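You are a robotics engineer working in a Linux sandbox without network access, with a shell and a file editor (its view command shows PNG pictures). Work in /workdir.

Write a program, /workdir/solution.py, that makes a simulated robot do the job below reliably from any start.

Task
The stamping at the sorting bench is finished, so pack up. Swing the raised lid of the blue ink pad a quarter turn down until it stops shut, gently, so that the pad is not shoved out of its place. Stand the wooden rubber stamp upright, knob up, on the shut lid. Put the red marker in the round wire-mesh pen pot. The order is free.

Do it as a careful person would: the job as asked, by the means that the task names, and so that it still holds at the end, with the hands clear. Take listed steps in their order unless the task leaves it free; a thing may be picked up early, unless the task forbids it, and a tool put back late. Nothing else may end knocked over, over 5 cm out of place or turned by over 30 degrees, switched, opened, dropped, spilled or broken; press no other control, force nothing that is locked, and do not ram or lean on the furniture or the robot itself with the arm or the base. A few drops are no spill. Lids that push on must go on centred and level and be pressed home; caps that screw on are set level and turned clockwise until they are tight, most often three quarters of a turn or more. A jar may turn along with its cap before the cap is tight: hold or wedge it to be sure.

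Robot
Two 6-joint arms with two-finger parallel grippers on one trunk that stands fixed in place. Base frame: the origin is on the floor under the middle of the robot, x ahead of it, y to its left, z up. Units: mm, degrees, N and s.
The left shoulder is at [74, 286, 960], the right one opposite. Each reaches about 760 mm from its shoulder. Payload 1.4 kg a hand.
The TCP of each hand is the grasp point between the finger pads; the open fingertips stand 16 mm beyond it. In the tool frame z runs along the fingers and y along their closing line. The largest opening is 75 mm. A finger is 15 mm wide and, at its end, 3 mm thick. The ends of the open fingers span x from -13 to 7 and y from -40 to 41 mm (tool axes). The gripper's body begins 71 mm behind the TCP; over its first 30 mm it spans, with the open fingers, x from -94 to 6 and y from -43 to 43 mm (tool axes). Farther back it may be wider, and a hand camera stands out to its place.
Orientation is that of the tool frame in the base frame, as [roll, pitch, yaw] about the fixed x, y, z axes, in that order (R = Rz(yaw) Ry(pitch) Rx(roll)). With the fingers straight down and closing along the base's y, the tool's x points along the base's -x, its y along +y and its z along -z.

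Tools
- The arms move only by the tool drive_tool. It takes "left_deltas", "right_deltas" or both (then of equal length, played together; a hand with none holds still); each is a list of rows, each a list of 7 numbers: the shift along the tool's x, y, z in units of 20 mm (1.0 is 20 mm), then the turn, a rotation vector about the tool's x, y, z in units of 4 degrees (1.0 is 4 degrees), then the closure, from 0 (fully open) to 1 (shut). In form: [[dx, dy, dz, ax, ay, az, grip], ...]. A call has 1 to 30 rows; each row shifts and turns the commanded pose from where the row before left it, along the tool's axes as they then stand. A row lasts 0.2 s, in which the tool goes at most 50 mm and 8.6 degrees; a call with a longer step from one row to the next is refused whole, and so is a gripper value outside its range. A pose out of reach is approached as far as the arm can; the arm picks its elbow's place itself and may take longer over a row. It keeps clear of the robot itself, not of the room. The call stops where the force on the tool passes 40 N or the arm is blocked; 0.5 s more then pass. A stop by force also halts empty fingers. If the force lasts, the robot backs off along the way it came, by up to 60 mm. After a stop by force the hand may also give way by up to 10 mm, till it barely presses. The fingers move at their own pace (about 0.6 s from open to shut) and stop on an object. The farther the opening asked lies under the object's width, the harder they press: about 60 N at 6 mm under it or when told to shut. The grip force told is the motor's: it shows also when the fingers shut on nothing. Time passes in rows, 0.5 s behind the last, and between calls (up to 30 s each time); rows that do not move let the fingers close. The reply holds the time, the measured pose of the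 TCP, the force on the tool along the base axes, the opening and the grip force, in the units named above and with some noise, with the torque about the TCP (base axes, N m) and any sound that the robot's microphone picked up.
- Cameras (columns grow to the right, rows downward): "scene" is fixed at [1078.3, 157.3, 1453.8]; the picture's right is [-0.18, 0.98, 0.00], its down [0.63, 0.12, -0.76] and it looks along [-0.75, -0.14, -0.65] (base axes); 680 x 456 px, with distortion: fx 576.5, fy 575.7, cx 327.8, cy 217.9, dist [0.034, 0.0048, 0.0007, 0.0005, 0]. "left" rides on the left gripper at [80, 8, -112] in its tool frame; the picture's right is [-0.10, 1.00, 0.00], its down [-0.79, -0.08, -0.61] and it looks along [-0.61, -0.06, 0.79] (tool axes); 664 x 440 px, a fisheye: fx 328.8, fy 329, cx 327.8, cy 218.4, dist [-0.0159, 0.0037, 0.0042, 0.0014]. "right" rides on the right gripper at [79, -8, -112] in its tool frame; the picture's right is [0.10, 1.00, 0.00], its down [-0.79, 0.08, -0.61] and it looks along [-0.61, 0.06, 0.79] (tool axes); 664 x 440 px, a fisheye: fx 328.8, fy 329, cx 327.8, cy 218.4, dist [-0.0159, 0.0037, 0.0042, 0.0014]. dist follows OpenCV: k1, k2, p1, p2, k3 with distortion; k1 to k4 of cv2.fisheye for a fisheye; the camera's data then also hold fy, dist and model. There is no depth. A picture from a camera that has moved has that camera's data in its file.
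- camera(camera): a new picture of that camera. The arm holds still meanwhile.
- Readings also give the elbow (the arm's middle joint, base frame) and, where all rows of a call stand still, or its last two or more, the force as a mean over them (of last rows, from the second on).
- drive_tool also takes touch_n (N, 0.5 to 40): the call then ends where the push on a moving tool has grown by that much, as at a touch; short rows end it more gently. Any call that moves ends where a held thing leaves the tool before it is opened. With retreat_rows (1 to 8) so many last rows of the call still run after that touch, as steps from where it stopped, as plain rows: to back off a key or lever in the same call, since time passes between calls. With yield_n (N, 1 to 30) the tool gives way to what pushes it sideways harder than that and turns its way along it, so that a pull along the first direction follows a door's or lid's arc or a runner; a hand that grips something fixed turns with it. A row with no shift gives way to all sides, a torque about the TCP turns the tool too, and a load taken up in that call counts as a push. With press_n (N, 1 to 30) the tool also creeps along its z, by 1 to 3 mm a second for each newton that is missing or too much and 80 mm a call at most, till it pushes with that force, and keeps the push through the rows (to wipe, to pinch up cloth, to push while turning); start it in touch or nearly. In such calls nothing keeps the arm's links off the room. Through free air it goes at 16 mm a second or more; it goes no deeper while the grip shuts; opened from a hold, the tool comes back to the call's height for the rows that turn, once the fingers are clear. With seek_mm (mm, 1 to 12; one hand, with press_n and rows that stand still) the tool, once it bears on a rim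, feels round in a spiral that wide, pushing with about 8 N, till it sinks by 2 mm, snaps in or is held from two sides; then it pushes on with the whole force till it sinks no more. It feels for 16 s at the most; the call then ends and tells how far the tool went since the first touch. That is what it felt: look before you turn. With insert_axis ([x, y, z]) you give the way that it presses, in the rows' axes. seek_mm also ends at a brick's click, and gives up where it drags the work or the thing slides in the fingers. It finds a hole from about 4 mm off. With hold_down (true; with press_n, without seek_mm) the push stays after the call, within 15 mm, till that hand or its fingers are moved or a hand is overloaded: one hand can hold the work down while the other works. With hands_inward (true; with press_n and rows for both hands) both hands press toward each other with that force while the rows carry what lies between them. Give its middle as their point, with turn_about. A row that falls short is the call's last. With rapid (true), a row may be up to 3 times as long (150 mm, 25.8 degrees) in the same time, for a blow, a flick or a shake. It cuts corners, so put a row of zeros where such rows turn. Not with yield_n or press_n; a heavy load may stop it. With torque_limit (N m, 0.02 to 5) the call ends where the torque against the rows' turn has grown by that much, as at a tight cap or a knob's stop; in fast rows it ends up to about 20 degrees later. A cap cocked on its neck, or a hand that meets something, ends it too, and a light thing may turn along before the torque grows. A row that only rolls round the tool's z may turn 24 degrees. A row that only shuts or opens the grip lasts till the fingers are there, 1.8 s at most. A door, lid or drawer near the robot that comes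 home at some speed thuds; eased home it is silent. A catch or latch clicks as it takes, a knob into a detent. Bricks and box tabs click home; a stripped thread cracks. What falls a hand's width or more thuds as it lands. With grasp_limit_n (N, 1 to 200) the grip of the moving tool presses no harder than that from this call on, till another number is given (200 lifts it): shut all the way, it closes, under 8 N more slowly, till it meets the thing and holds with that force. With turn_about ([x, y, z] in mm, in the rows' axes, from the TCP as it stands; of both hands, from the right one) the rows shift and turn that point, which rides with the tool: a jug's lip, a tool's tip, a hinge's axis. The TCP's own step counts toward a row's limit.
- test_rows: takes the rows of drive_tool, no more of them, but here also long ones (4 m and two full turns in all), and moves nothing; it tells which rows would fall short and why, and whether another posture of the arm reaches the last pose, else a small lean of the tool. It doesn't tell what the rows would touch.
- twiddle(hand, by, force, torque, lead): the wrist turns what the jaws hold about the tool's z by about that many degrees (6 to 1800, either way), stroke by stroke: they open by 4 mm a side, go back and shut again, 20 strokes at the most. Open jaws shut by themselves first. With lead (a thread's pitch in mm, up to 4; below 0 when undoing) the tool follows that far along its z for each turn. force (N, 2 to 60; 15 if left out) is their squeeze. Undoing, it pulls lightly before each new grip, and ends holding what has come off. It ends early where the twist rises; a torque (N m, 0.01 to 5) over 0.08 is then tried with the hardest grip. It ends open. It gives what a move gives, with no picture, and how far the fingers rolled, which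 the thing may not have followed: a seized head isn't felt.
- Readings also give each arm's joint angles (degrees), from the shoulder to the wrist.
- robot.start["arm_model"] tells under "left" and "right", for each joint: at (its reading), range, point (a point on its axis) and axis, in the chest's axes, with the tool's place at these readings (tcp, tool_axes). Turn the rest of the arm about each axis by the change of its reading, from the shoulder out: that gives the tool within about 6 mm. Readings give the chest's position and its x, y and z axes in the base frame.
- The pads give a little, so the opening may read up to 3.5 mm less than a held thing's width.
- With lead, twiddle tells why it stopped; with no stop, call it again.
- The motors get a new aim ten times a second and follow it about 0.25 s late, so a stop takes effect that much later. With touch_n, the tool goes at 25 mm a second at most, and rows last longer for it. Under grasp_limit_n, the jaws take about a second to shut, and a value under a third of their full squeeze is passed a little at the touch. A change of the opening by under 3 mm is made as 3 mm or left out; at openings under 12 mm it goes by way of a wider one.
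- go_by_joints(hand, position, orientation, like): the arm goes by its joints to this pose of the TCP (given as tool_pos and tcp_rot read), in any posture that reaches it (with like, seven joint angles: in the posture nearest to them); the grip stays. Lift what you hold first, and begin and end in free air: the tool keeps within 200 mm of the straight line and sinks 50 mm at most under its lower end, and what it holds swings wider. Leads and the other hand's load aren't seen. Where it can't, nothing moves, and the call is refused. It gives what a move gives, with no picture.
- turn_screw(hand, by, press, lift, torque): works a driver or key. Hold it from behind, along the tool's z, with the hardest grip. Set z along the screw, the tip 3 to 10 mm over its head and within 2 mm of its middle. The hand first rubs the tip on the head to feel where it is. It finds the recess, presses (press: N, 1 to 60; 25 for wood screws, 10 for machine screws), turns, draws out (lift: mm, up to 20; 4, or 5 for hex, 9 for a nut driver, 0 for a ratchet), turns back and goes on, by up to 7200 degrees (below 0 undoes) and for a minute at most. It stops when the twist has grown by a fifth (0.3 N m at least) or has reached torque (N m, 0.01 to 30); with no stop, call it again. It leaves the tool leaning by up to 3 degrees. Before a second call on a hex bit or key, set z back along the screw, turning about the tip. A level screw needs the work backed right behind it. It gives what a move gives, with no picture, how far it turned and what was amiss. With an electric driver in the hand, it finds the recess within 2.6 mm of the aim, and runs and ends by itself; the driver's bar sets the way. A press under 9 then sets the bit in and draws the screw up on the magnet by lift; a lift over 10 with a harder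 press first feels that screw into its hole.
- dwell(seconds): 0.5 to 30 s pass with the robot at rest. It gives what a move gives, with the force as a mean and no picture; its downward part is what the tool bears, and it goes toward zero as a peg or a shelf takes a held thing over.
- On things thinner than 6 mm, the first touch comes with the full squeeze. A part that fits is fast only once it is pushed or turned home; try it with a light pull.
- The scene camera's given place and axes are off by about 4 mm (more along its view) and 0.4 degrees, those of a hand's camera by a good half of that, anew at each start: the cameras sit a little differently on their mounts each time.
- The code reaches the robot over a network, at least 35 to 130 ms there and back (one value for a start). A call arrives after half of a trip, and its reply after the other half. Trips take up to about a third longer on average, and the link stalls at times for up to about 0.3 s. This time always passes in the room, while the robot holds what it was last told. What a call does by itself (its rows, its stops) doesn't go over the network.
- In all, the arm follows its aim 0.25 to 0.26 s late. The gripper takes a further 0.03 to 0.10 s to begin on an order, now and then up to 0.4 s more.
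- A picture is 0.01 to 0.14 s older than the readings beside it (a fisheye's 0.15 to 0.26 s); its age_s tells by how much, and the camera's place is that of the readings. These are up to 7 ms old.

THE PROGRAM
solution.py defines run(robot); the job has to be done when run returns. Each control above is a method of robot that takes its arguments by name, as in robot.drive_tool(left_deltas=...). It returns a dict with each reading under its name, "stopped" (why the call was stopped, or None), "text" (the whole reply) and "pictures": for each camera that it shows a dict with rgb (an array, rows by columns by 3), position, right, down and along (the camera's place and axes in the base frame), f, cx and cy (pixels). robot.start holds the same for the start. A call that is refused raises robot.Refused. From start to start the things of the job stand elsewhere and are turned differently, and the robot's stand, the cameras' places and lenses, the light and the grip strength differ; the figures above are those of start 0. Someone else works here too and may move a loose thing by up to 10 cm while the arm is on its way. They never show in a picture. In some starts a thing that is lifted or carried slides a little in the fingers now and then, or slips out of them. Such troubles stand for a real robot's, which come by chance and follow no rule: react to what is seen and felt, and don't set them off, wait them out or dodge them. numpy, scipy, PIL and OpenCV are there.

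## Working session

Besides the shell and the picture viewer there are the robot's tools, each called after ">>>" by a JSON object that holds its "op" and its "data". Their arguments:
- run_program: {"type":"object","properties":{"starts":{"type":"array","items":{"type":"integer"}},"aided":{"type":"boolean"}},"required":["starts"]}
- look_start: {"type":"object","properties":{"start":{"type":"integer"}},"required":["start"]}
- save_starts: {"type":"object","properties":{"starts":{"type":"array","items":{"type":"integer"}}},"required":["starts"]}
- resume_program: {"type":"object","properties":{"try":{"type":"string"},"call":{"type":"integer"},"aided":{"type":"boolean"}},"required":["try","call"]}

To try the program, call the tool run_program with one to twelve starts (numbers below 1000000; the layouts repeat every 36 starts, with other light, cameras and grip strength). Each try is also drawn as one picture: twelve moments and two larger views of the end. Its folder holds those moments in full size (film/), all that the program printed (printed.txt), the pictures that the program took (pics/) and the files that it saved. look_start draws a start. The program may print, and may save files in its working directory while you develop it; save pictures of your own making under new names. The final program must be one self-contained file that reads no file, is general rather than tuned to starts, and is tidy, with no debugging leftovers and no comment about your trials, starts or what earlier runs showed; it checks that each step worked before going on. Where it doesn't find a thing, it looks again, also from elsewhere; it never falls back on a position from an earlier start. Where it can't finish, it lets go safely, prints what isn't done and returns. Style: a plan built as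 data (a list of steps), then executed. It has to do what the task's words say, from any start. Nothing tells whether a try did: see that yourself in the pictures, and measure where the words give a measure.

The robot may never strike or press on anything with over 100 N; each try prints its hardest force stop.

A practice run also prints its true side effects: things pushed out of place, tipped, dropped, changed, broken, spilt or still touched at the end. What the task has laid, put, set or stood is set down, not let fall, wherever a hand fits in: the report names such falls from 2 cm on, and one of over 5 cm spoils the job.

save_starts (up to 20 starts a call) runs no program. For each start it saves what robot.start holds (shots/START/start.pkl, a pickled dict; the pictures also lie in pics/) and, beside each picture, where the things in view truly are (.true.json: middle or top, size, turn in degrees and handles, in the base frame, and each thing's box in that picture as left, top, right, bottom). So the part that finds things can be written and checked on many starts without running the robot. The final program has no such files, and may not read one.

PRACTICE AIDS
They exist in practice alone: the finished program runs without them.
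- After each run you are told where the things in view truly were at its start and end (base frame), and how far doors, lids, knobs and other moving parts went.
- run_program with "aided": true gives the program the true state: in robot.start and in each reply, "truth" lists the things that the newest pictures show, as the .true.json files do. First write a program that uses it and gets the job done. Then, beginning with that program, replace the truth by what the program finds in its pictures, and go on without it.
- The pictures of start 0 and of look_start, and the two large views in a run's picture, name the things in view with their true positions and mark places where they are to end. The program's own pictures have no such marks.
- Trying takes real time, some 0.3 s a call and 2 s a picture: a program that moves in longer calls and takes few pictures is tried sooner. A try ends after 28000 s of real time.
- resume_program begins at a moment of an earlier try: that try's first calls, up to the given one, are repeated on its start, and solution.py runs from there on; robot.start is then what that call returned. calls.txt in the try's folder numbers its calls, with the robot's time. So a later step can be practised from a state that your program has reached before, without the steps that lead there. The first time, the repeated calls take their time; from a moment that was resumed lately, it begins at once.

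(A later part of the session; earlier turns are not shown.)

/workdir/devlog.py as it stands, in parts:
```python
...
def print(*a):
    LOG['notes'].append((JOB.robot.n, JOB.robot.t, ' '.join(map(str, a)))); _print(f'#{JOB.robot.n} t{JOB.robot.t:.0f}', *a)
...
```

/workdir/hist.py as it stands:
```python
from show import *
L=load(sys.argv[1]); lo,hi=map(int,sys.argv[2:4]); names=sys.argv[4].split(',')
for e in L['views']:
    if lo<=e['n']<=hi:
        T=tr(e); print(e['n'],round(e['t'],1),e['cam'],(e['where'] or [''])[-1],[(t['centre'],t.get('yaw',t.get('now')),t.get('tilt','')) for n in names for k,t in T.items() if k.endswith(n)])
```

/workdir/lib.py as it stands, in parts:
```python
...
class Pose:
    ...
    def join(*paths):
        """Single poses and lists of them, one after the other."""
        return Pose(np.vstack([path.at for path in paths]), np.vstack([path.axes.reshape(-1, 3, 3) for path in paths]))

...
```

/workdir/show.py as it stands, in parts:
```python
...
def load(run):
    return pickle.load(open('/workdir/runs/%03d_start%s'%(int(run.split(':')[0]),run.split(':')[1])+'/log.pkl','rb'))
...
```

```bash
cd /workdir; cat show.py | head -70; cat devlog.py
```

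```text
"""show.py RUN:START moves [from to] | views [n,...] [scale] | finds"""
from dev import *
import glob, lib
def load(run):
    return pickle.load(open('/workdir/runs/%03d_start%s'%(int(run.split(':')[0]),run.split(':')[1])+'/log.pkl','rb'))
def pic(e):
    p=dict(e['picture']); p['rgb']=cv2.imdecode(p['rgb'],1); return p
def blind(e,p): return np.unpackbits(e['blind'])[:p['rgb'].shape[0]*p['rgb'].shape[1]].reshape(p['rgb'].shape[:2]).astype(bool)
def mkview(e,mask=True):
    p=pic(e); v=View(p)
    if 'camera' in e: v.camera=Pose(*e['camera']); v.likeliest=e['likeliest']
    v.tcp=e['tcp']
    if mask: v.blind=blind(e,p)
    return v
def sg(x): return x and Sighting(getattr(lib,x[0]),Pose(*x[1]),*x[2:])
def seen_pose(tcp,s):
    """pose in the frame of the view's (uncorrected) camera"""
    if tcp is None: return s.pose
    return Pose(tcp+s.tilt.T@(s.pose.at+s.sag*Z-tcp),s.tilt.T@s.pose.axes)
def render(e,gain=1.3,marks=True):
    p=pic(e); im=np.clip(p['rgb'][:,:,::-1]*gain,0,255).astype(np.uint8).copy()
    if not marks: return im
    cs,_=cv2.findContours(blind(e,p).astype(np.uint8),cv2.RETR_LIST,cv2.CHAIN_APPROX_NONE); cv2.drawContours(im,cs,-1,(255,0,255),1)
    def dots(v,sh,pose,col):
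        t=sh.template(pose.inner(v.camera.at),3.5)
        for a,b in zip(*v.project(pose.outer(t.points))): cv2.circle(im,(int(round(a)),int(round(b))),1,col,-1)
    for f in e['finds']:
        v=Lens(p,Pose(*f['camera']))
        if f['new']: s=sg(f['new']); dots(v,s.shape,seen_pose(f['tcp'],s),(0,255,0))
        elif f['old']: s=sg(f['old']); dots(v,s.shape,s.pose,(0,0,255))
    for side,a in e['arms'].items():
        if a['load']: dots(Lens(p,Pose(*e['camera'])),getattr(lib,a['load'][0]),Pose(*a['pose'])@Pose(*a['load'][1]),(0,255,255))
    return im
def tr(e): return {t['name']:t for t in e['truth'] or []} if not isinstance(e['truth'],dict) else e['truth']
np.set_printoptions(legacy="1.25")
if __name__=='__main__':
    L=load(sys.argv[1])
    if sys.argv[2]=='moves':
        lo,hi=(map(int,sys.argv[3:5]) if len(sys.argv)>3 else (0,9999))
        for m in L['moves']:
            if lo<=m['n']<=hi:
                R=Rotation.from_euler('xyz',m['rot'],degrees=True).as_matrix()
                print(m['n'],m['t'],m['side'][0],m['rows'],'/'.join(m['where'][-3:]),m['pos'],'lag',(m['pos']-m['aim'][0]).round(1).tolist(),f"{np.linalg.norm(turn_vector(R@m['aim'][1].T)):.1f}",'F',np.round(m['F']).astype(int).tolist(),'w',m['w'],m['stopped'] or '',m['extra'] or '')
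    elif sys.argv[2]=='finds':
        lo,hi=(map(int,sys.argv[3:5]) if len(sys.argv)>3 else (0,9999))
        for e in L['views']:
            if lo<=e['n']<=hi:
                for f in e['finds']:
                    best={}
                    for x in f['all']: best[x[0]]=max(best.get(x[0],-9),x[2])
                    s=sg(f['new'])
                    print(e['n'],e['cam'],'/'.join(e['where'][-2:]),f['kind'][5:],f['old'] and f['old'][0],'share',f['share'] and round(f['share'],2),'->',s and (f['new'][0],s.place.round().astype(int).tolist(),round(s.score,2),'tilt',round(np.linalg.norm(turn_vector(s.tilt)),1),'sag',round(s.sag,1)),'off',f['offset'] and round(f['offset']),{k:round(v,2) for k,v in best.items()},e['notes'] or '')
    else:
        ns=eval(sys.argv[3]) if len(sys.argv)>3 and sys.argv[3] else None
        E=[e for e in L['views'] if ns is None or e['n'] in ns]
        sc=float(sys.argv[4]) if len(sys.argv)>4 else (0.5 if len(E)>9 else 0.75 if len(E)>4 else 1)
        sheet([render(e,marks=sys.argv[2]=='views') for e in E],'v/s.png',cols=4 if sc<=0.5 else 3 if sc<1 else 2,scale=sc,labels=[f"{e['n']} {e['cam']} {(e['where'] or [''])[-1]}" for e in E]); print([e['n'] for e in E])


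# ======== development only
import pickle, time, traceback, sys
LOG = dict(views=[], moves=[], notes=[])
def _pp(p): return (np.array(p.at), np.array(p.axes))
def _sn(shape): return [k for k in 'OPEN_PAD FLAT_PAD SHUT_PAD MARKER POT FULL_POT STAMP STAMP_ON_LID STAMP_ON_SIDE STAMP_ON_END'.split() if globals()[k] is shape][0]
def _where(): return [f.name for f in traceback.extract_stack() if f.name in Job.__dict__ or f.name in ('lower', 'settle', 'grip')]
def _sg(s): return s and (_sn(s.shape), _pp(s.pose), s.score, s.tilt, s.sag)
class _Spy:
    def __init__(s, robot):
        s.robot, s.start, s.Refused, s.n, s.t = robot, robot.start, robot.Refused, 0, 0
        if 'left' not in s.start['pictures']: s.start = dict(s.start, pictures={c: s.camera(camera=c)['pictures'][c] for c in ('left', 'right')})
    def camera(s, **k):
        s.n += 1; r = s.robot.camera(**k); s.last = r; s.t = r.get('t', s.t); return r
    def drive_tool(s, **k):
        s.n += 1; r = s.robot.drive_tool(**k); s.t = r['t']
        side = 'left' if 'left_deltas' in k else 'right'
        a = [x for x in JOB.arms if x.side == side][0]; aim = a.aim
        for row in k[side + '_deltas']: aim = aim @ Pose(np.array(row[:3]) * 20, Rotation.from_rotvec(np.array(row[3:6]) * 4, degrees=True).as_matrix())
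        LOG['moves'].append(dict(n=s.n, t=r['t'], side=side, aim=_pp(aim), rows=len(k[side + '_deltas']), pos=r[side + '_tool_pos'], rot=r[side + '_tcp_rot'], F=r[side + '_contact_force'], T=r[side + '_wrist_torque'],
            w=r[side + '_gripper_width'], g=r[side + '_grasp_force'], q=r[side + '_joint angles'], stopped=r['stopped'], where=_where(),
            extra={k: v for k, v in r.items() if not k.startswith(('left_', 'right_', 'right joints', 'left joints', 'chest')) and k not in ('text', 't', 'stopped', 'truth', 'pictures')}))
        return r
    def __getattr__(s, n): return getattr(s.robot, n)
_init = Job.__init__
def _i(self, robot):
    global JOB; JOB = self; _init(self, robot)
Job.__init__ = _i
_view = Job.view
def _v(self, arm=None):
    v = _view(self, arm)
    p = dict(v.picture); p['rgb'] = cv2.imencode('.png', np.asarray(p['rgb'], np.uint8))[1]
    v.entry = dict(n=self.robot.n, t=self.robot.t, cam=arm.side if arm else 'scene', picture=p, tcp=v.tcp, camera=_pp(v.camera), likeliest=v.likeliest, blind=np.packbits(v.blind), truth=self.robot.last.get('truth'), finds=[], notes=[],
        arms={a.side: dict(reading=_pp(a.reading), pose=_pp(a.pose), tilt=a.tilt, sag=a.sag, width=a.width, angles=a.angles, load=a.load and (_sn(a.load.shape), _pp(a.load.pose), _pp(a.load.grasped))) for a in self.arms},
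        things={n: _sg(s) for n, s in self.things.items()}, where=_where())
    LOG['views'].append(v.entry); return v
Job.view = _v
def _wrap(name):
    f = getattr(View, name)
    def w(self, *a):
        r = f(self, *a)
        if hasattr(self, 'entry'):
            if name == 'area': self.entry['notes'].append(f'area {r:.0f}')
            else:
                old = a[0] if name == 'find_again' else None
                self.entry['finds'].append(dict(kind=name, old=_sg(old), new=_sg(r[0] if name == 'find_any' and r else r or None), camera=_pp(self.camera), tcp=self.tcp, share=old and self.share_seen(old.shape, old.pose), offset=old and r and r.offset(old), all=self._all)); 
        self._all = []
        return r
    setattr(View, name, w)
for _n in ('find_again', 'find_any', 'area'): _wrap(_n)
_find = View.find
def _f(self, *a):
    r = _find(self, *a); self._all = getattr(self, '_all', []) + [_sg(x) for x in r]; return r
View.find = _f
_print = print
def print(*a):
    LOG['notes'].append((JOB.robot.n, JOB.robot.t, ' '.join(map(str, a)))); _print(f'#{JOB.robot.n} t{JOB.robot.t:.0f}', *a)
_run = run
def run(robot):
    try: _run(_Spy(robot))
    except Exception: traceback.print_exc(file=sys.stdout)
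    finally: pickle.dump(LOG, open('log.pkl', 'wb'))
```

```bash
cd /workdir; export OMP_NUM_THREADS=1 OPENBLAS_NUM_THREADS=1; cat > t_lowf.py <<'E'
import pickle,glob,numpy as np,sys
rows=[]
for d in sorted(glob.glob('runs/03[79]*')+glob.glob('runs/040*')):
    try: L=pickle.load(open(d+'/log.pkl','rb'))
    except Exception as e: continue
    seq=[];prev=None
    for m in L['moves']+[None]:
        if m and m['where'][-1]=='lower' and (not seq or m['n']==seq[-1]['n']+1): seq.append(m); continue
        if seq:
            tr=[x['pos'][2]-x['aim'][0][2] for x in seq]; F=[x['F'][2] for x in seq]; z=[x['pos'][2] for x in seq]
            r=np.hypot(seq[0]['pos'][0]-74,abs(seq[0]['pos'][1])-286)
            print(d[5:],seq[0]['where'][-2][:8],'r%d'%r,'F',' '.join('%d'%f for f in F[-9:]),'| tr',' '.join('%d'%f for f in tr[-9:]))
        seq=[m] if m and m['where'][-1]=='lower' else []
E
python t_lowf.py | sort -t r -k1,1 | awk '{print}' | head -90
```

```text
037_start14 pick r453 F 2 1 2 2 3 5 8 8 2 | tr 6 5 4 4 6 9 12 14 4
037_start14 set_down r317 F 2 2 3 4 6 5 5 6 -1 | tr 1 3 3 4 7 10 12 15 4
037_start14 set_down r468 F 0 0 1 0 1 3 5 6 1 | tr 3 0 2 4 7 10 13 16 4
037_start14 shut_lid r469 F 1 3 1 1 3 3 5 2 | tr 6 6 6 8 11 13 16 3
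037_start15 pick r345 F 0 1 2 3 4 8 12 13 2 | tr 3 3 3 4 6 9 12 14 4
037_start15 set_down r307 F 2 1 0 4 5 7 8 11 2 | tr 2 3 3 4 7 9 12 14 3
037_start15 set_down r496 F 1 0 1 2 1 2 3 4 0 | tr 6 5 7 6 8 10 13 16 3
037_start15 shut_lid r297 F 2 2 2 3 5 9 11 3 | tr 4 4 4 7 9 12 15 3
037_start19 pick r454 F 2 2 1 1 4 4 7 9 3 | tr 5 4 5 5 7 10 13 15 4
037_start19 set_down r299 F 0 1 1 3 4 7 6 6 -1 | tr 3 4 4 6 8 11 13 16 4
037_start19 set_down r454 F 1 0 1 0 2 3 5 6 1 | tr 6 5 5 5 8 11 13 16 3
037_start19 shut_lid r451 F 1 0 3 1 3 5 6 1 | tr 6 5 6 6 9 12 15 3
037_start20 pick r300 F 2 2 1 4 7 11 15 18 6 | tr 3 2 3 3 6 9 12 14 4
037_start20 set_down r248 F 0 1 3 5 7 10 14 15 4 | tr 1 1 3 6 8 11 13 16 4
037_start20 set_down r440 F 1 1 3 2 3 4 3 4 0 | tr 0 0 2 5 8 10 13 16 4
037_start20 shut_lid r253 F 3 1 5 9 13 15 19 4 | tr 2 2 5 7 10 13 16 4
037_start24 pick r541 F 1 1 1 1 3 4 3 7 0 | tr 7 9 8 7 6 9 12 15 3
037_start24 put_down r394 F 1 1 0 1 2 2 6 6 0 | tr 6 6 6 6 7 6 13 20 3
037_start24 set_down r394 F 2 2 5 -1 | tr 4 11 18 1
037_start24 set_down r518 F 1 1 2 1 1 2 3 4 0 | tr 6 6 5 7 6 9 11 14 3
037_start24 shut_lid r503 F 0 1 3 0 2 3 4 0 | tr 7 6 7 8 11 13 16 3
037_start32 pick r464 F 2 2 3 2 3 6 7 8 0 | tr 8 7 6 6 7 10 13 15 3
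037_start32 set_down r412 F 2 2 1 2 3 4 4 5 -1 | tr 3 2 2 4 7 10 13 15 3
037_start32 set_down r531 F 2 2 2 1 0 2 2 3 0 | tr 7 7 6 7 7 9 12 15 3
037_start32 shut_lid r517 F 2 0 2 2 1 4 4 0 | tr 8 7 8 8 11 14 16 4
039_start0 pick r503 F 1 2 2 2 3 3 4 6 1 | tr 8 8 8 8 9 12 15 18 3
039_start0 set_down r348 F 2 2 1 2 1 3 3 6 0 | tr 4 4 4 3 3 6 10 14 3
039_start0 set_down r439 F 1 2 1 1 3 3 4 5 0 | tr 6 5 4 5 6 9 11 14 4
039_start0 shut_lid r448 F 1 1 0 3 4 5 5 2 | tr 3 3 5 7 10 12 15 3
039_start1 pick r524 F 2 2 3 2 1 3 5 6 1 | tr 8 9 8 10 9 11 13 16 4
039_start1 set_down r341 F 1 1 2 1 4 4 5 5 -1 | tr 1 1 1 4 6 9 11 14 4
039_start1 set_down r507 F 0 1 1 1 2 3 5 5 1 | tr 3 4 5 4 6 9 12 15 3
039_start1 shut_lid r493 F 0 2 1 2 3 2 -2 | tr 8 7 9 11 13 16 4
039_start2 pick r499 F 1 1 1 1 1 4 4 6 -3 | tr 17 18 17 18 19 21 24 27 4
039_start2 pick r521 F 7 | tr 37
039_start2 set_down r401 F 1 1 1 1 2 3 4 4 -3 | tr 9 10 10 9 10 12 17 22 6
039_start2 set_down r589 F 1 1 0 1 1 1 2 3 0 | tr 4 6 4 4 5 9 12 15 3
039_start2 shut_lid r577 F 0 0 1 2 2 2 2 3 0 | tr 8 8 8 9 8 10 12 15 3
039_start27 pick r490 F 2 1 2 1 2 5 6 -1 | tr 8 7 7 7 8 11 14 4
039_start27 set_down r421 F 1 2 1 1 0 2 3 4 0 | tr 3 3 3 3 6 8 11 14 3
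039_start27 set_down r497 F 1 0 0 1 2 3 3 5 1 | tr 6 4 5 4 6 9 12 14 3
039_start27 shut_lid r499 F 1 1 1 1 5 5 1 | tr 3 3 5 8 10 14 4
039_start28 pick r525 F 1 1 1 2 1 1 3 5 0 | tr 7 8 9 8 7 9 11 14 4
039_start28 set_down r477 F 2 1 1 1 2 3 2 3 1 | tr 4 3 2 4 6 9 12 15 3
039_start28 set_down r575 F 1 1 0 1 0 2 2 3 0 | tr 6 5 5 5 5 8 11 14 3
039_start28 shut_lid r565 F 1 1 1 3 4 4 0 | tr 8 7 8 10 13 16 3
039_start29 pick r462 F 2 2 2 2 3 4 6 6 0 | tr 7 7 8 7 6 9 12 15 4
039_start29 set_down r417 F 1 1 1 1 1 3 4 5 2 | tr 5 6 6 5 8 10 13 16 3
039_start29 set_down r462 F 1 0 2 2 4 2 3 4 1 | tr 5 4 5 5 7 11 13 16 4
039_start29 shut_lid r420 F 1 3 3 5 6 6 0 | tr 2 3 5 8 11 14 3
039_start3 pick r384 F 1 1 3 3 5 7 9 13 2 | tr 4 4 4 4 7 10 12 15 3
039_start3 set_down r433 F 2 1 2 0 2 2 2 3 0 | tr 3 3 3 3 5 8 11 15 3
039_start3 set_down r453 F 1 2 1 2 2 4 5 5 1 | tr 5 5 6 5 8 11 13 16 3
039_start3 shut_lid r475 F 2 2 1 1 2 3 3 1 | tr 5 4 4 6 9 12 14 3
039_start30 pick r466 F 2 2 2 0 2 4 4 5 1 | tr 6 8 7 7 7 9 12 14 4
039_start30 set_down r367 F 1 1 2 3 3 4 4 5 0 | tr 1 1 2 5 8 11 13 16 4
039_start30 set_down r538 F 0 1 1 1 2 3 4 4 0 | tr 6 6 6 7 8 11 13 16 3
039_start30 shut_lid r519 F 2 3 3 3 0 | tr 5 9 12 15 3
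039_start31 pick r454 F 1 1 2 1 3 4 6 7 0 | tr 6 6 6 5 7 10 13 16 3
039_start31 set_down r401 F 1 1 0 2 3 4 5 5 -2 | tr 1 1 2 4 7 10 12 15 3
039_start31 set_down r473 F 1 0 1 1 2 2 3 4 0 | tr 6 5 6 5 6 9 11 14 4
039_start31 shut_lid r455 F 0 1 1 2 3 3 5 2 | tr 2 5 6 7 9 11 14 4
039_start33 pick r488 F 2 2 3 1 2 3 6 6 1 | tr 8 8 7 7 7 10 12 15 3
039_start33 set_down r408 F 0 0 0 0 2 3 5 5 1 | tr 4 4 3 3 6 9 12 15 3
039_start33 set_down r441 F 1 1 2 2 3 3 4 3 -1 | tr 4 3 2 5 8 11 13 16 3
039_start33 shut_lid r396 F 2 1 1 1 4 6 7 8 2 | tr 1 1 2 4 7 10 13 16 3
039_start34 pick r419 F 1 1 2 1 2 3 6 6 1 | tr 6 6 5 4 6 9 11 14 3
039_start34 pick r464 F 0 0 0 1 3 2 5 4 1 | tr 5 3 5 5 7 10 13 16 3
039_start34 pick r468 F 0 1 0 1 1 2 2 4 1 | tr 5 7 8 9 6 9 12 14 3
039_start34 set_down r280 F 2 2 3 4 5 6 6 6 -1 | tr 0 -1 1 4 7 10 12 15 4
039_start34 set_down r436 F 0 0 2 2 3 4 6 6 2 | tr 0 0 1 3 6 9 11 14 3
039_start34 shut_lid r434 F 1 2 1 2 2 4 5 2 | tr 2 3 4 6 9 12 15 3
039_start35 pick r388 F 1 2 2 2 4 6 9 9 2 | tr 4 5 5 5 7 10 12 15 4
039_start35 set_down r386 F 0 0 2 3 3 3 4 5 0 | tr 2 2 2 4 7 9 12 15 4
039_start35 set_down r506 F 0 2 1 1 0 3 4 5 -1 | tr 7 7 6 8 7 10 13 16 3
039_start35 shut_lid r494 F 0 1 1 2 3 3 5 1 | tr 3 6 5 8 10 13 16 4
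040_start4 pick r249 F 1 1 0 5 10 15 18 21 4 | tr 2 2 3 5 8 11 13 16 4
040_start4 pick r250 F 1 3 1 4 9 11 14 18 3 | tr 2 2 2 3 6 8 11 14 4
040_start4 pick r251 F 1 2 2 5 10 14 18 21 6 | tr 3 3 3 5 8 10 13 15 4
040_start4 pick r252 F 1 0 2 6 11 14 17 20 4 | tr 2 2 2 5 7 10 13 16 4
040_start4 pick r299 F 2 1 4 5 6 7 12 16 4 | tr 2 2 2 5 8 11 13 16 4
040_start4 pick r299 F 2 2 1 2 5 6 9 10 1 | tr 3 4 3 3 6 9 11 14 4
040_start4 shut_lid r389 F 1 1 2 2 4 6 7 3 | tr 2 2 3 6 9 11 14 4
040_start5 pick r545 F 1 1 0 0 1 2 3 4 0 | tr 9 8 8 7 8 10 12 15 3
040_start5 pick r560 F 1 2 2 2 4 2 4 6 1 | tr 7 10 10 11 8 10 12 15 3
040_start5 set_down r516 F 1 1 1 0 2 3 4 3 0 | tr 5 4 4 4 7 9 12 15 3
040_start5 set_down r523 F 1 2 3 4 4 3 -4 | tr 0 0 3 7 11 15 3
040_start5 set_down r543 F 1 1 2 1 2 1 3 5 0 | tr 2 1 1 2 5 9 11 14 4
040_start5 shut_lid r525 F 1 1 1 3 2 3 0 | tr 5 4 6 9 12 15 3
040_start6 pick r309 F 2 2 3 1 3 4 7 10 1 | tr 5 5 5 5 6 9 11 14 3
```

```bash
cd /workdir; export OMP_NUM_THREADS=1 OPENBLAS_NUM_THREADS=1; cat runs/040_start4/printed.txt | head -30; python show.py 40:4 finds 70 145 | cut -c1-220
```

```text
#50 t96 dropped from [ 323. -269.  825.] ([365.0, -310.0, 736.0], -172.0, 89)
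#50 t96 setback: the right arm stopped short: the rubber stamp slipped out
#54 t104 setback: the stamp is not standing on the lid
#79 t144 setback: the rubber stamp has been moved
#80 t150 setback: the stamp is not standing on the lid
#112 t204 dropped from [ 360. -333.  786.] ([321.0, -238.0, 736.0], 1.0, 89)
#112 t204 setback: the right arm stopped short: the rubber stamp slipped out
#117 t215 setback: the stamp is not standing on the lid
#143 t255 setback: the rubber stamp has been moved
#144 t262 setback: the stamp is not standing on the lid
#169 t286 setback: the rubber stamp has been moved
#170 t292 setback: the stamp is not standing on the lid
#195 t318 setback: the rubber stamp has been moved
#196 t325 setback: the stamp is not standing on the lid
#220 t348 setback: the rubber stamp has been moved
#221 t355 setback: the stamp is not standing on the lid
#223 t363 Not done: stand the stamp on the shut lid.
78 scene confirm/glance any None share None -> ('SHUT_PAD', [422, -154, 728], 1.56, 'tilt', 0.1, 'sag', 0.0) off None {'SHUT_PAD': 1.56} 
78 scene confirm/glance again SHUT_PAD share 1.0 -> ('SHUT_PAD', [422, -154, 728], 1.56, 'tilt', 0.1, 'sag', 0.0) off 20 {} 
78 scene confirm/glance any None share None -> ('POT', [475, 252, 722], 2.19, 'tilt', 0.1, 'sag', 0.1) off None {'POT': 2.19} 
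78 scene confirm/glance again POT share 1.0 -> ('POT', [475, 252, 722], 2.19, 'tilt', 0.1, 'sag', 0.1) off 1 {} 
78 scene confirm/glance any None share None -> ('MARKER', [462, 57, 727], 2.69, 'tilt', 0.0, 'sag', 0.0) off None {'MARKER': 2.69} 
78 scene confirm/glance again MARKER share 1.0 -> ('MARKER', [462, 57, 727], 2.69, 'tilt', 0.0, 'sag', 0.0) off 0 {} 
79 right pick/confirm any None share None -> ('STAMP_ON_SIDE', [345, -299, 736], 1.57, 'tilt', 2.1, 'sag', -0.4) off None {'STAMP_ON_SIDE': 1.57} 
79 right pick/confirm again STAMP_ON_SIDE share 1.0 -> ('STAMP_ON_SIDE', [345, -299, 736], 1.57, 'tilt', 2.1, 'sag', -0.4) off 38 {} 
81 scene locate/glance any None share None -> ('SHUT_PAD', [422, -154, 728], 1.55, 'tilt', 0.1, 'sag', 0.0) off None {'SHUT_PAD': 1.55} 
81 scene locate/glance again SHUT_PAD share 1.0 -> ('SHUT_PAD', [422, -154, 728], 1.55, 'tilt', 0.1, 'sag', 0.0) off 20 {} 
81 scene locate/glance any None share None -> ('POT', [474, 252, 722], 2.1, 'tilt', 0.0, 'sag', 0.0) off None {'POT': 2.1} 
81 scene locate/glance again POT share 1.0 -> ('POT', [474, 252, 722], 2.1, 'tilt', 0.0, 'sag', 0.0) off 2 {} 
81 scene locate/glance any None share None -> ('MARKER', [461, 57, 727], 2.7, 'tilt', 0.1, 'sag', -0.0) off None {'MARKER': 2.7} 
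81 scene locate/glance again MARKER share 1.0 -> ('MARKER', [461, 57, 727], 2.7, 'tilt', 0.1, 'sag', -0.0) off 1 {} 
81 scene locate/glance any None share None -> ('STAMP_ON_SIDE', [349, -291, 736], 1.28, 'tilt', 0.0, 'sag', -0.0) off None {'STAMP_ON_SIDE': 1.28} 
81 scene locate/glance again STAMP_ON_SIDE share 1.0 -> ('STAMP_ON_SIDE', [349, -291, 736], 1.28, 'tilt', 0.0, 'sag', -0.0) off 31 {} 
84 scene look/glance any None share None -> ('SHUT_PAD', [421, -155, 728], 1.29, 'tilt', 0.1, 'sag', 0.0) off None {'SHUT_PAD': 1.29} 
84 scene look/glance again SHUT_PAD share 1.0 -> ('SHUT_PAD', [421, -155, 728], 1.29, 'tilt', 0.1, 'sag', 0.0) off 21 {} 
84 scene look/glance any None share None -> ('POT', [474, 252, 722], 2.15, 'tilt', 0.1, 'sag', 0.1) off None {'POT': 2.15} 
84 scene look/glance again POT share 1.0 -> ('POT', [474, 252, 722], 2.15, 'tilt', 0.1, 'sag', 0.1) off 2 {} 
84 scene look/glance any None share None -> ('MARKER', [462, 58, 727], 2.71, 'tilt', 0.0, 'sag', 0.0) off None {'MARKER': 2.71} 
84 scene look/glance again MARKER share 1.0 -> ('MARKER', [462, 58, 727], 2.71, 'tilt', 0.0, 'sag', 0.0) off 0 {} 
85 right pick/look any None share None -> ('STAMP_ON_SIDE', [359, -295, 736], 1.75, 'tilt', 1.1, 'sag', 2.9) off None {'STAMP': 0.55, 'STAMP_ON_SIDE': 1.75, 'STAMP_ON_END': 0.72} 
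85 right pick/look again STAMP_ON_SIDE share 1.0 -> ('STAMP_ON_SIDE', [359, -295, 736], 1.75, 'tilt', 1.1, 'sag', 2.9) off 34 {} 
88 scene confirm/glance any None share None -> ('SHUT_PAD', [422, -154, 728], 1.59, 'tilt', 0.1, 'sag', 0.1) off None {'SHUT_PAD': 1.59} 
88 scene confirm/glance again SHUT_PAD share 1.0 -> ('SHUT_PAD', [422, -154, 728], 1.59, 'tilt', 0.1, 'sag', 0.1) off 20 {} 
88 scene confirm/glance any None share None -> ('POT', [474, 252, 722], 2.16, 'tilt', 0.0, 'sag', 0.1) off None {'POT': 2.16} 
88 scene confirm/glance again POT share 1.0 -> ('POT', [474, 252, 722], 2.16, 'tilt', 0.0, 'sag', 0.1) off 2 {} 
88 scene confirm/glance any None share None -> ('MARKER', [462, 58, 727], 2.69, 'tilt', 0.0, 'sag', 0.0) off None {'MARKER': 2.69} 
88 scene confirm/glance again MARKER share 1.0 -> ('MARKER', [462, 58, 727], 2.69, 'tilt', 0.0, 'sag', 0.0) off 1 {} 
89 right pick/confirm any None share None -> ('STAMP_ON_SIDE', [361, -292, 736], 1.68, 'tilt', 0.9, 'sag', -2.5) off None {'STAMP_ON_SIDE': 1.68} 
89 right pick/confirm again STAMP_ON_SIDE share 1.0 -> ('STAMP_ON_SIDE', [361, -292, 736], 1.68, 'tilt', 0.9, 'sag', -2.5) off 4 {} 
91 scene confirm/glance any None share None -> ('SHUT_PAD', [422, -154, 728], 1.56, 'tilt', 0.0, 'sag', 0.0) off None {'SHUT_PAD': 1.56} 
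91 scene confirm/glance again SHUT_PAD share 1.0 -> ('SHUT_PAD', [422, -154, 728], 1.56, 'tilt', 0.0, 'sag', 0.0) off 20 {} 
91 scene confirm/glance any None share None -> ('POT', [475, 252, 722], 2.14, 'tilt', 0.1, 'sag', 0.1) off None {'POT': 2.14} 
91 scene confirm/glance again POT share 1.0 -> ('POT', [475, 252, 722], 2.14, 'tilt', 0.1, 'sag', 0.1) off 1 {} 
91 scene confirm/glance any None share None -> ('MARKER', [462, 57, 727], 2.69, 'tilt', 0.0, 'sag', 0.0) off None {'MARKER': 2.69} 
91 scene confirm/glance again MARKER share 1.0 -> ('MARKER', [462, 57, 727], 2.69, 'tilt', 0.0, 'sag', 0.0) off 0 {} 
92 right pick/confirm any None share None -> ('STAMP_ON_SIDE', [361, -292, 736], 1.46, 'tilt', 0.3, 'sag', -0.4) off None {'STAMP_ON_SIDE': 1.46} 
92 right pick/confirm again STAMP_ON_SIDE share 1.0 -> ('STAMP_ON_SIDE', [361, -292, 736], 1.46, 'tilt', 0.3, 'sag', -0.4) off 1 {} 
105 scene confirm/glance any None share None -> ('SHUT_PAD', [422, -154, 728], 1.55, 'tilt', 0.0, 'sag', 0.1) off None {'SHUT_PAD': 1.55} 
105 scene confirm/glance again SHUT_PAD share 1.0 -> ('SHUT_PAD', [422, -154, 728], 1.55, 'tilt', 0.0, 'sag', 0.1) off 20 {} 
105 scene confirm/glance any None share None -> ('POT', [474, 252, 722], 2.19, 'tilt', 0.1, 'sag', 0.1) off None {'POT': 2.19} 
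105 scene confirm/glance again POT share 1.0 -> ('POT', [474, 252, 722], 2.19, 'tilt', 0.1, 'sag', 0.1) off 1 {} 
105 scene confirm/glance any None share None -> ('MARKER', [462, 57, 727], 2.7, 'tilt', 0.0, 'sag', 0.0) off None {'MARKER': 2.7} 
105 scene confirm/glance again MARKER share 1.0 -> ('MARKER', [462, 57, 727], 2.7, 'tilt', 0.0, 'sag', 0.0) off 1 {} 
106 right pick/confirm any None share None -> ('STAMP_ON_SIDE', [380, -292, 736], 1.54, 'tilt', 4.4, 'sag', -0.1) off None {'STAMP_ON_SIDE': 1.54} 
106 right pick/confirm again STAMP_ON_SIDE share 1.0 -> ('STAMP_ON_SIDE', [362, -292, 736], 1.27, 'tilt', 0.6, 'sag', -0.3) off 1 {} 
109 scene set_down/glance any None share None -> ('SHUT_PAD', [422, -154, 728], 1.58, 'tilt', 0.0, 'sag', 0.1) off None {'SHUT_PAD': 1.58} 
109 scene set_down/glance again SHUT_PAD share 1.0 -> ('SHUT_PAD', [422, -154, 728], 1.58, 'tilt', 0.0, 'sag', 0.1) off 20 {} 
109 scene set_down/glance any None share None -> ('POT', [474, 252, 722], 2.15, 'tilt', 0.0, 'sag', 0.1) off None {'POT': 2.15} 
109 scene set_down/glance again POT share 1.0 -> ('POT', [474, 252, 722], 2.15, 'tilt', 0.0, 'sag', 0.1) off 2 {} 
109 scene set_down/glance any None share None -> ('MARKER', [462, 57, 727], 2.7, 'tilt', 0.0, 'sag', 0.1) off None {'MARKER': 2.7} 
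109 scene set_down/glance again MARKER share 1.0 -> ('MARKER', [462, 57, 727], 2.7, 'tilt', 0.0, 'sag', 0.1) off 0 {} 
115 right do/check_stamp any None share None -> ('STAMP_ON_END', [443, -139, 749], -0.27, 'tilt', 1.1, 'sag', 1.1) off None {'STAMP_ON_LID': -0.36, 'STAMP_ON_SIDE': -0.31, 'STAMP_ON_END': -0.27} 
117 right do/check_stamp any None share None -> ('STAMP_ON_LID', [321, -218, 755], 0.98, 'tilt', 4.4, 'sag', -0.7) off None {'STAMP_ON_LID': 0.98, 'STAMP_ON_SIDE': 0.62, 'STAMP_ON_END': 0.67} 
119 scene do/locate any None share None -> ('STAMP_ON_SIDE', [309, -217, 736], 1.74, 'tilt', 0.1, 'sag', -0.0) off None {'STAMP': 0.38, 'STAMP_ON_SIDE': 1.74, 'STAMP_ON_END': 0.51} 
122 scene look/glance any None share None -> ('SHUT_PAD', [422, -154, 728], 1.56, 'tilt', 0.1, 'sag', 0.1) off None {'SHUT_PAD': 1.56} 
122 scene look/glance again SHUT_PAD share 1.0 -> ('SHUT_PAD', [422, -154, 728], 1.56, 'tilt', 0.1, 'sag', 0.1) off 20 {} 
122 scene look/glance any None share None -> ('POT', [474, 251, 722], 2.16, 'tilt', 0.0, 'sag', 0.1) off None {'POT': 2.16} 
122 scene look/glance again POT share 1.0 -> ('POT', [474, 251, 722], 2.16, 'tilt', 0.0, 'sag', 0.1) off 2 {} 
122 scene look/glance any None share None -> ('MARKER', [462, 57, 727], 2.7, 'tilt', 0.0, 'sag', 0.0) off None {'MARKER': 2.7} 
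122 scene look/glance again MARKER share 1.0 -> ('MARKER', [462, 57, 727], 2.7, 'tilt', 0.0, 'sag', 0.0) off 0 {} 
123 right pick/look any None share None -> ('STAMP_ON_SIDE', [321, -214, 736], 2.03, 'tilt', 0.7, 'sag', 0.6) off None {'STAMP': 0.59, 'STAMP_ON_SIDE': 2.03, 'STAMP_ON_END': 1.02} 
123 right pick/look again STAMP_ON_SIDE share 1.0 -> ('STAMP_ON_SIDE', [321, -214, 736], 2.03, 'tilt', 0.7, 'sag', 0.6) off 16 {} 
125 scene confirm/glance any None share None -> ('SHUT_PAD', [422, -154, 728], 1.57, 'tilt', 0.1, 'sag', 0.1) off None {'SHUT_PAD': 1.57} 
125 scene confirm/glance again SHUT_PAD share 1.0 -> ('SHUT_PAD', [422, -154, 728], 1.57, 'tilt', 0.1, 'sag', 0.1) off 20 {} 
125 scene confirm/glance any None share None -> ('POT', [474, 251, 722], 2.12, 'tilt', 0.0, 'sag', 0.0) off None {'POT': 2.12} 
125 scene confirm/glance again POT share 1.0 -> ('POT', [474, 251, 722], 2.12, 'tilt', 0.0, 'sag', 0.0) off 2 {} 
125 scene confirm/glance any None share None -> ('MARKER', [462, 57, 727], 2.7, 'tilt', 0.0, 'sag', 0.1) off None {'MARKER': 2.7} 
125 scene confirm/glance again MARKER share 1.0 -> ('MARKER', [462, 57, 727], 2.7, 'tilt', 0.0, 'sag', 0.1) off 0 {} 
126 right pick/confirm any None share None -> ('STAMP_ON_SIDE', [321, -215, 736], 1.55, 'tilt', 0.9, 'sag', 0.7) off None {'STAMP_ON_SIDE': 1.55} 
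126 right pick/confirm again STAMP_ON_SIDE share 1.0 -> ('STAMP_ON_SIDE', [321, -215, 736], 1.55, 'tilt', 0.9, 'sag', 0.7) off 1 {} 
129 scene confirm/glance any None share None -> ('SHUT_PAD', [421, -154, 728], 1.56, 'tilt', 0.0, 'sag', -0.0) off None {'SHUT_PAD': 1.56} 
129 scene confirm/glance again SHUT_PAD share 1.0 -> ('SHUT_PAD', [421, -154, 728], 1.56, 'tilt', 0.0, 'sag', -0.0) off 20 {} 
129 scene confirm/glance any None share None -> ('POT', [474, 252, 722], 2.17, 'tilt', 0.0, 'sag', 0.0) off None {'POT': 2.17} 
129 scene confirm/glance again POT share 1.0 -> ('POT', [474, 252, 722], 2.17, 'tilt', 0.0, 'sag', 0.0) off 2 {} 
129 scene confirm/glance any None share None -> ('MARKER', [462, 57, 727], 2.7, 'tilt', 0.0, 'sag', 0.0) off None {'MARKER': 2.7} 
129 scene confirm/glance again MARKER share 1.0 -> ('MARKER', [462, 57, 727], 2.7, 'tilt', 0.0, 'sag', 0.0) off 0 {} 
130 right pick/confirm any None share None -> ('STAMP_ON_SIDE', [321, -216, 736], 1.3, 'tilt', 0.1, 'sag', -0.3) off None {'STAMP_ON_SIDE': 1.3} 
130 right pick/confirm again STAMP_ON_SIDE share 1.0 -> ('STAMP_ON_SIDE', [321, -216, 736], 1.3, 'tilt', 0.1, 'sag', -0.3) off 1 {} 
142 scene confirm/glance any None share None -> ('SHUT_PAD', [422, -154, 728], 1.57, 'tilt', 0.0, 'sag', 0.1) off None {'SHUT_PAD': 1.57} 
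142 scene confirm/glance again SHUT_PAD share 1.0 -> ('SHUT_PAD', [422, -154, 728], 1.57, 'tilt', 0.0, 'sag', 0.1) off 20 {} 
142 scene confirm/glance any None share None -> ('POT', [474, 252, 722], 2.18, 'tilt', 0.0, 'sag', 0.1) off None {'POT': 2.18} 
142 scene confirm/glance again POT share 1.0 -> ('POT', [474, 252, 722], 2.18, 'tilt', 0.0, 'sag', 0.1) off 2 {} 
142 scene confirm/glance any None share None -> ('MARKER', [462, 57, 727], 2.7, 'tilt', 0.0, 'sag', 0.0) off None {'MARKER': 2.7} 
142 scene confirm/glance again MARKER share 1.0 -> ('MARKER', [462, 57, 727], 2.7, 'tilt', 0.0, 'sag', 0.0) off 0 {} 
143 right pick/confirm any None share None -> ('STAMP_ON_SIDE', [338, -220, 736], 1.67, 'tilt', 4.4, 'sag', -0.7) off None {'STAMP_ON_SIDE': 1.67} 
143 right pick/confirm again STAMP_ON_SIDE share 1.0 -> ('STAMP_ON_SIDE', [338, -220, 736], 1.67, 'tilt', 4.4, 'sag', -0.7) off 37 {} 
145 scene locate/glance any None share None -> ('SHUT_PAD', [422, -154, 728], 1.57, 'tilt', 0.1, 'sag', 0.1) off None {'SHUT_PAD': 1.57} 
145 scene locate/glance again SHUT_PAD share 1.0 -> ('SHUT_PAD', [422, -154, 728], 1.57, 'tilt', 0.1, 'sag', 0.1) off 20 {} 
145 scene locate/glance any None share None -> ('POT', [474, 251, 722], 2.12, 'tilt', 0.1, 'sag', 0.1) off None {'POT': 2.12} 
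145 scene locate/glance again POT share 1.0 -> ('POT', [474, 251, 722], 2.12, 'tilt', 0.1, 'sag', 0.1) off 2 {} 
145 scene locate/glance any None share None -> ('MARKER', [462, 58, 727], 2.71, 'tilt', 0.0, 'sag', 0.0) off None {'MARKER': 2.71} 
145 scene locate/glance again MARKER share 1.0 -> ('MARKER', [462, 58, 727], 2.71, 'tilt', 0.0, 'sag', 0.0) off 0 {} 
145 scene locate/glance any None share None -> ('STAMP_ON_SIDE', [310, -216, 736], 1.74, 'tilt', 0.1, 'sag', 0.0) off None {'STAMP_ON_SIDE': 1.74} 
145 scene locate/glance again STAMP_ON_SIDE share 1.0 -> ('STAMP_ON_SIDE', [310, -216, 736], 1.74, 'tilt', 0.1, 'sag', 0.0) off 44 {} 
```

```bash
cd /workdir; export OMP_NUM_THREADS=1 OPENBLAS_NUM_THREADS=1; python show.py 40:4 views "[130,143,79,106]" 0.9; python hist.py 40:4 119 150 stamp | cut -c1-200; cat src/c_view.py | sed -n 60,285p
```

```text
[79, 106, 130, 143]
119 222.9 scene locate [([321.0, -238.0, 736.0], 1.0, 89)]
122 235.8 scene glance [([321.0, -238.0, 736.0], 1.0, 89)]
123 235.8 right look [([321.0, -238.0, 736.0], 1.0, 89)]
125 239.8 scene glance [([321.0, -238.0, 736.0], 1.0, 89)]
126 239.8 right confirm [([321.0, -238.0, 736.0], 1.0, 89)]
129 243.9 scene glance [([321.0, -238.0, 736.0], 1.0, 89)]
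130 243.9 right confirm [([321.0, -238.0, 736.0], 1.0, 89)]
142 255.2 scene glance [([321.0, -238.0, 736.0], 1.0, 89)]
143 255.2 right confirm [([321.0, -238.0, 736.0], 1.0, 89)]
145 261.5 scene glance [([321.0, -238.0, 736.0], 1.0, 89)]
147 265.1 scene glance [([321.0, -238.0, 736.0], 1.0, 89)]
148 265.1 right look [([321.0, -238.0, 736.0], 1.0, 89)]
150 269.4 scene glance [([321.0, -238.0, 736.0], 1.0, 89)]
    mottle = mottle[size <= np.percentile(size, 85)]
    spread = mottle.T @ mottle / len(mottle)
    whiten = np.linalg.inv(np.linalg.cholesky(spread + (0.03 * np.trace(spread) + 1e-6) * np.eye(3))).astype(np.float32)
    gx, gy = gx @ whiten.T, gy @ whiten.T
    v, u = np.mgrid[-6:7, -6:7]
    maps = []
    for angle in np.arange(EDGE_BINS) * np.pi / EDGE_BINS:
        c, s = float(np.cos(angle)), float(np.sin(angle))
        line = np.exp(-(u * c + v * s) ** 2 / 18 - (v * c - u * s) ** 2 / 0.4).astype(np.float32)
        line /= line.sum()
        across = np.square(cv2.filter2D(gy * c - gx * s, -1, line)) @ np.ones(3, np.float32)
        along = cv2.filter2D(np.square(gx * c + gy * s) @ np.ones(3, np.float32), -1, line)
        maps.append(across / (cv2.dilate(across, np.ones((3, 3))) + 2 * along + 6))
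    return maps


class Lens:
    """A camera at a pose, and the parts of its picture in which it can't see the bench."""

    def __init__(self, picture, camera):
        self.picture, self.camera = picture, camera
        self.blind = np.ones(picture["rgb"].shape[:2], bool)
        self.blind[2:-2, 2:-2] = False
        if picture["model"] == "fisheye":
            v, u = np.indices(self.blind.shape)
            self.blind |= np.hypot(u - picture["cx"], v - picture["cy"]) > 1.04 * picture["f"]

    def project(self, points):
        p = self.picture
        x, y, z = np.moveaxis(self.camera.inner(points).astype(np.float32), -1, 0)
        k = [float(value) for value in p["dist"]]
        if p["model"] == "fisheye":
            radius = np.sqrt(x * x + y * y) + 1e-6
            angle = np.arctan2(radius, z)
            s = angle * angle
            scale = angle * (1 + s * (k[0] + s * (k[1] + s * (k[2] + s * k[3])))) / radius
            x, y = x * scale, y * scale
        else:
            z = np.maximum(z, 1)
            x, y = np.clip(x / z, -2, 2), np.clip(y / z, -2, 2)
            s = x * x + y * y
            scale = 1 + s * (k[0] + s * (k[1] + s * k[4]))
            x, y = (x * scale + 2 * k[2] * x * y + k[3] * (s + 2 * x * x),
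                    y * scale + 2 * k[3] * x * y + k[2] * (s + 2 * y * y))
        return p["cx"] + p["f"] * x, p["cy"] + p["fy"] * y

    def pixels(self, points):
        u, v = self.project(points)
        height, width = self.blind.shape
        return np.clip(v + 0.5, 0, height - 1).astype(int), np.clip(u + 0.5, 0, width - 1).astype(int)

    def pixels_per_mm(self, point):
        return self.picture["f"] / np.linalg.norm(point - self.camera.at)

    def sees(self, points):
        return ~self.blind[self.pixels(points)]

    def hull_mask(self, points):
        corners = cv2.convexHull(np.column_stack(self.project(points)).astype(np.int32))
        return cv2.fillConvexPoly(np.zeros(self.blind.shape, np.uint8), corners, 1) > 0

    def hide_hulls(self, hulls):
        for points in hulls:
            self.blind |= self.hull_mask(points)

    def hide_balls(self, balls):
        mask = np.zeros(self.blind.shape, np.uint8)
        for ball, u, v in zip(balls, *self.project(balls[:, :3])):
            if self.camera.inner(ball[:3])[2] > ball[3]:
                cv2.circle(mask, (int(u), int(v)), int(ball[3] * self.pixels_per_mm(ball[:3])), 1, -1)
        self.blind |= mask > 0


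class View(Lens):
    """A picture with the evidence for edges and colours in it."""
    UNSEEN, NO_EVIDENCE = np.array([0.2] * EDGE_BINS + [0.8] * len(COLOURS)), 0.2 * 0.8 ** 2

    def __init__(self, picture):
        super().__init__(picture, camera_pose(picture))
        self.tcp, self.likeliest = None, np.zeros(6)
        rgb = np.asarray(picture["rgb"], np.float32)
        colours = colour_maps(rgb)
        self.maps = np.stack(edge_maps(rgb, colours[-1] > 0.9) + colours)

    def mount(self, arm):
        """Put the camera where the hand is believed to be. Fits will lean back a little toward the plain reading."""
        self.camera, self.tcp = arm.pose @ arm.camera, arm.pose.at
        self.likeliest = 0.35 * np.array([0, 0, 0, *turn_vector(arm.tilt)[:2], -arm.sag])

    def evidence(self, reach):
        """The maps with each edge spread over so many pixels to either side, and neutral where the camera is blind."""
        maps, reach = self.maps.copy(), round(reach)
        maps[:, self.blind] = self.UNSEEN[:, None]
        for edges in maps[:EDGE_BINS * (reach > 0)]:
            disc = cv2.getStructuringElement(cv2.MORPH_ELLIPSE, (2 * reach + 1,) * 2)
            edges[:] = cv2.GaussianBlur(cv2.dilate(edges, disc), (0, 0), reach / 2)
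        return maps

    def share_seen(self, shape, pose):
        return self.sees(pose.outer(shape.template(pose.inner(self.camera.at), 6).points)).mean()

    def area(self, colour, outline):
        """About how many square millimetres of a colour show within an outline."""
        return self.maps[colour][self.hull_mask(outline) & ~self.blind].sum() / self.pixels_per_mm(outline.mean(0)) ** 2

    def scorer(self, shape, pose, step, maps):
        """A function that rates poses near this one: the mean edge evidence, scaled down where colours are amiss."""
        template = shape.template(pose.inner(self.camera.at), step)
        u0, v0 = self.project(pose.outer(template.points))
        u1, v1 = self.project(pose.outer(template.points + template.tangents))
        bins = np.rint(np.arctan2(v1 - v0, u1 - u0) * EDGE_BINS / np.pi).astype(int) % EDGE_BINS
        weights = np.hypot(u1 - u0, v1 - v0)
        points, layers = np.vstack([template.points, template.spots]), np.concatenate([bins, template.colours])

        def rate(poses):
            values = maps[(layers, *self.pixels(poses.outer(points)))]
            return values[:, :len(bins)] @ weights / weights.sum() * values[:, len(bins):].mean(1) ** 2

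        return rate

    def candidates(self, shape, middle, radius, count):
        """The best few distinct (x, y, yaw) on a coarse grid, for the thing at rest."""
        line = np.arange(-radius, radius + 1, 5.0)
        spots = np.stack(np.meshgrid(middle[0] + line, middle[1] + line, [BENCH_Z]), -1).reshape(-1, 3)
        key = self.pixels(spots + shape.rest.outer(shape.key_spot))
        coloured = cv2.dilate(self.maps[shape.key_colour] * ~self.blind, np.ones((5, 5)))[key] > 0.5
        distances = np.hypot(*(spots - middle)[:, :2].T)
        spots = spots[(coloured | (distances < 20)) & (distances <= radius) & within_reach(spots)]
        if not len(spots):
            return []
        scale = self.pixels_per_mm(np.median(spots, axis=0))
        maps = self.evidence(3 * scale)
        tiles = np.floor(spots[:, :2] * scale / (0.25 * self.picture["f"])) @ [1, 1000]
        scores = np.zeros((len(spots), len(shape.yaws)))
        for tile, (i, yaw) in product(np.unique(tiles), enumerate(shape.yaws)):
            poses = Pose(spots[tiles == tile], turn(Z, yaw)) @ shape.rest
            scores[tiles == tile, i] = self.scorer(shape, Pose(poses.at.mean(0), poses.axes[0]), 12, maps)(poses)
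        best = []
        while len(best) < count and scores.max() > 0.05:
            i, j = np.unravel_index(scores.argmax(), scores.shape)
            best.append((*spots[i, :2], shape.yaws[j]))
            alike = np.cos(np.radians(shape.yaws - shape.yaws[j])) > 0.9
            scores[np.ix_(np.linalg.norm(spots - spots[i], axis=1) < 11, alike)] = 0
        return best

    def fit(self, shape, poses_of, spread, doubt, reaches, likeliest=0.0):
        """Climb to the best parameters by the cross-entropy method; doubt is each one's prior deviation.
        The score is 0 for no evidence at all, and 1 for a fair match of the part that is in sight."""
        random = np.random.default_rng(0)
        mean, root = np.zeros(len(spread)), np.diag(spread)
        for maps in reaches:
            rate = self.scorer(shape, poses_of(mean[None])[0], 3.5, maps)
            for _ in range(6):
                tries = mean + random.normal(size=(90, len(mean))) @ root
                unlikely = 0.006 * np.square((tries - likeliest) / doubt).sum(1)
                elite = tries[np.argsort(rate(poses_of(tries)) - unlikely)[-14:]]
                root = np.linalg.cholesky(0.5 * root.T @ root + 0.5 * (elite - mean).T @ (elite - mean) / len(elite)).T
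                mean = elite.mean(0)
        poses = poses_of(mean[None])
        share = max(self.share_seen(shape, poses[0]), 0.65)
        return mean, float(rate(poses)[0] - self.NO_EVIDENCE) / (shape.fair - self.NO_EVIDENCE) / share

    def refine(self, shape, x, y, yaw, reaches):
        """Fit the thing at rest. A hand's camera is not quite where it is read, so its tilt and height are fitted too."""
        eye, pivot = self.camera.at, shape.rest.outer(shape.key_spot)[2] * Z
        tcp, loose = (eye, 0.05) if self.tcp is None else (self.tcp, 1.0)

        def frames(p):
            tilt = Rotation.from_rotvec(p[:, 3:5] @ [X, Y], degrees=True).as_matrix()
            up, sight = tilt[:, :, 2], np.array([x, y, BENCH_Z]) + pivot + p[:, :2] @ [X, Y] - eye
            depth = (up @ (tcp - eye) - (tcp[2] - BENCH_Z - pivot[2] - p[:, 5])) / np.sum(up * sight, axis=1)
            return tilt, Pose(eye + depth[:, None] * sight - tilt @ pivot, tilt @ turn(Z, yaw + p[:, 2])) @ shape.rest

        best, score = self.fit(shape, lambda p: frames(p)[1], [3, 3, 4, 2 * loose, 2 * loose, 3 * loose],
                               [99, 99, 99, 3 * loose, 3 * loose, 5 * loose], reaches, self.likeliest)
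        tilt, pose = (item[0] for item in frames(best[None]))
        return Sighting(shape, Pose(tcp + (pose.at - tcp) @ tilt - best[5] * Z, tilt.T @ pose.axes), score, tilt.T, best[5])

    def find(self, shape, middle, radius, *guesses):
        """Sightings of the thing within a radius of a place, the best first."""
        candidates = [*guesses, *self.candidates(shape, np.array(middle, float), radius, 6 if radius < 200 else 9)]
        if not candidates:
            return []
        scale = self.pixels_per_mm(np.array([*candidates[0][:2], BENCH_Z]))
        reaches = [self.evidence(mm * scale) for mm in (2.5, 1.0, 0)]
        return sorted((self.refine(shape, *candidate, reaches) for candidate in candidates), key=lambda found: -found.score)

    def find_any(self, shapes, middle, radius, *guesses):
        """The same for any of several forms. The lid of a flat pad is not to be taken for a shut pad."""
        found = [new for shape in shapes for new in self.find(shape, middle, radius, *guesses)]
        lids = [new.pose.outer(Pad.WIDTH * Y) for new in found if new.shape is FLAT_PAD and new.score > 0.9]
        found = [new for new in found if not (new.shape is SHUT_PAD and any(np.linalg.norm(new.place - lid) < 90 for lid in lids))]
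        return sorted(found, key=lambda new: -new.score)

    def find_again(self, old, shapes):
        """The best sighting near an earlier one, or None. It takes less to believe that the thing has stayed."""
        guess = (*old.place[:2], turn_vector(old.pose.axes @ old.shape.rest.axes.T)[2])
        found = [new.turned_like(old) for new in self.find_any(shapes, old.place, 130, guess)]
        found = [new for new in found if new.score > (0.35 if new.matches(old) else 1)]
        return max(found, key=lambda new: new.score + 0.3 * (new.offset(old) < 25), default=None)

    def shows_outline(self, old):
        """Whether a thing's edges are where they were, whatever glare does to its colours."""
        maps = self.evidence(min(4 * self.pixels_per_mm(old.place), 14))
        maps[EDGE_BINS:] = 1
        return self.scorer(old.shape, old.pose, 3.5, maps)(old.pose[None])[0] > 0.62

    def find_held(self, shape, hand, grasped):
        """The pose in the hand of a thing that may have slid or swung between the fingers since it was grasped."""
        reaches = [self.evidence(reach) for reach in (9, 3, 0)]
        for maps in reaches:
            maps[CLOTH] = 1
        doubt = np.array([4, 2, 5, 2, 10, 2])

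        def slid(p):
            return Pose(p[:, :3], Rotation.from_rotvec(p[:, 3:], degrees=True).as_matrix()) @ grasped

        unmoved = self.fit(shape, lambda p: hand @ slid(p), np.ones(6), np.full(6, 2), reaches[1:])[1]
        fits = [self.fit(shape, lambda p: hand @ slid(p), doubt * boldness, doubt, reaches) for boldness in (0.5, 1, 2)]
        score, best = max(((score - 0.04 * np.square(p / doubt).sum(), p) for p, score in fits), key=lambda fit: fit[0])
        return slid(best[None])[0] if score > max(unmoved + 0.25, 0.9) else grasped


def within_reach(points):
    sideways = abs(points[..., 1]) - 300
    return (np.hypot(points[..., 0] - 60, sideways) < 760) & (points[..., 0] > -50)
```

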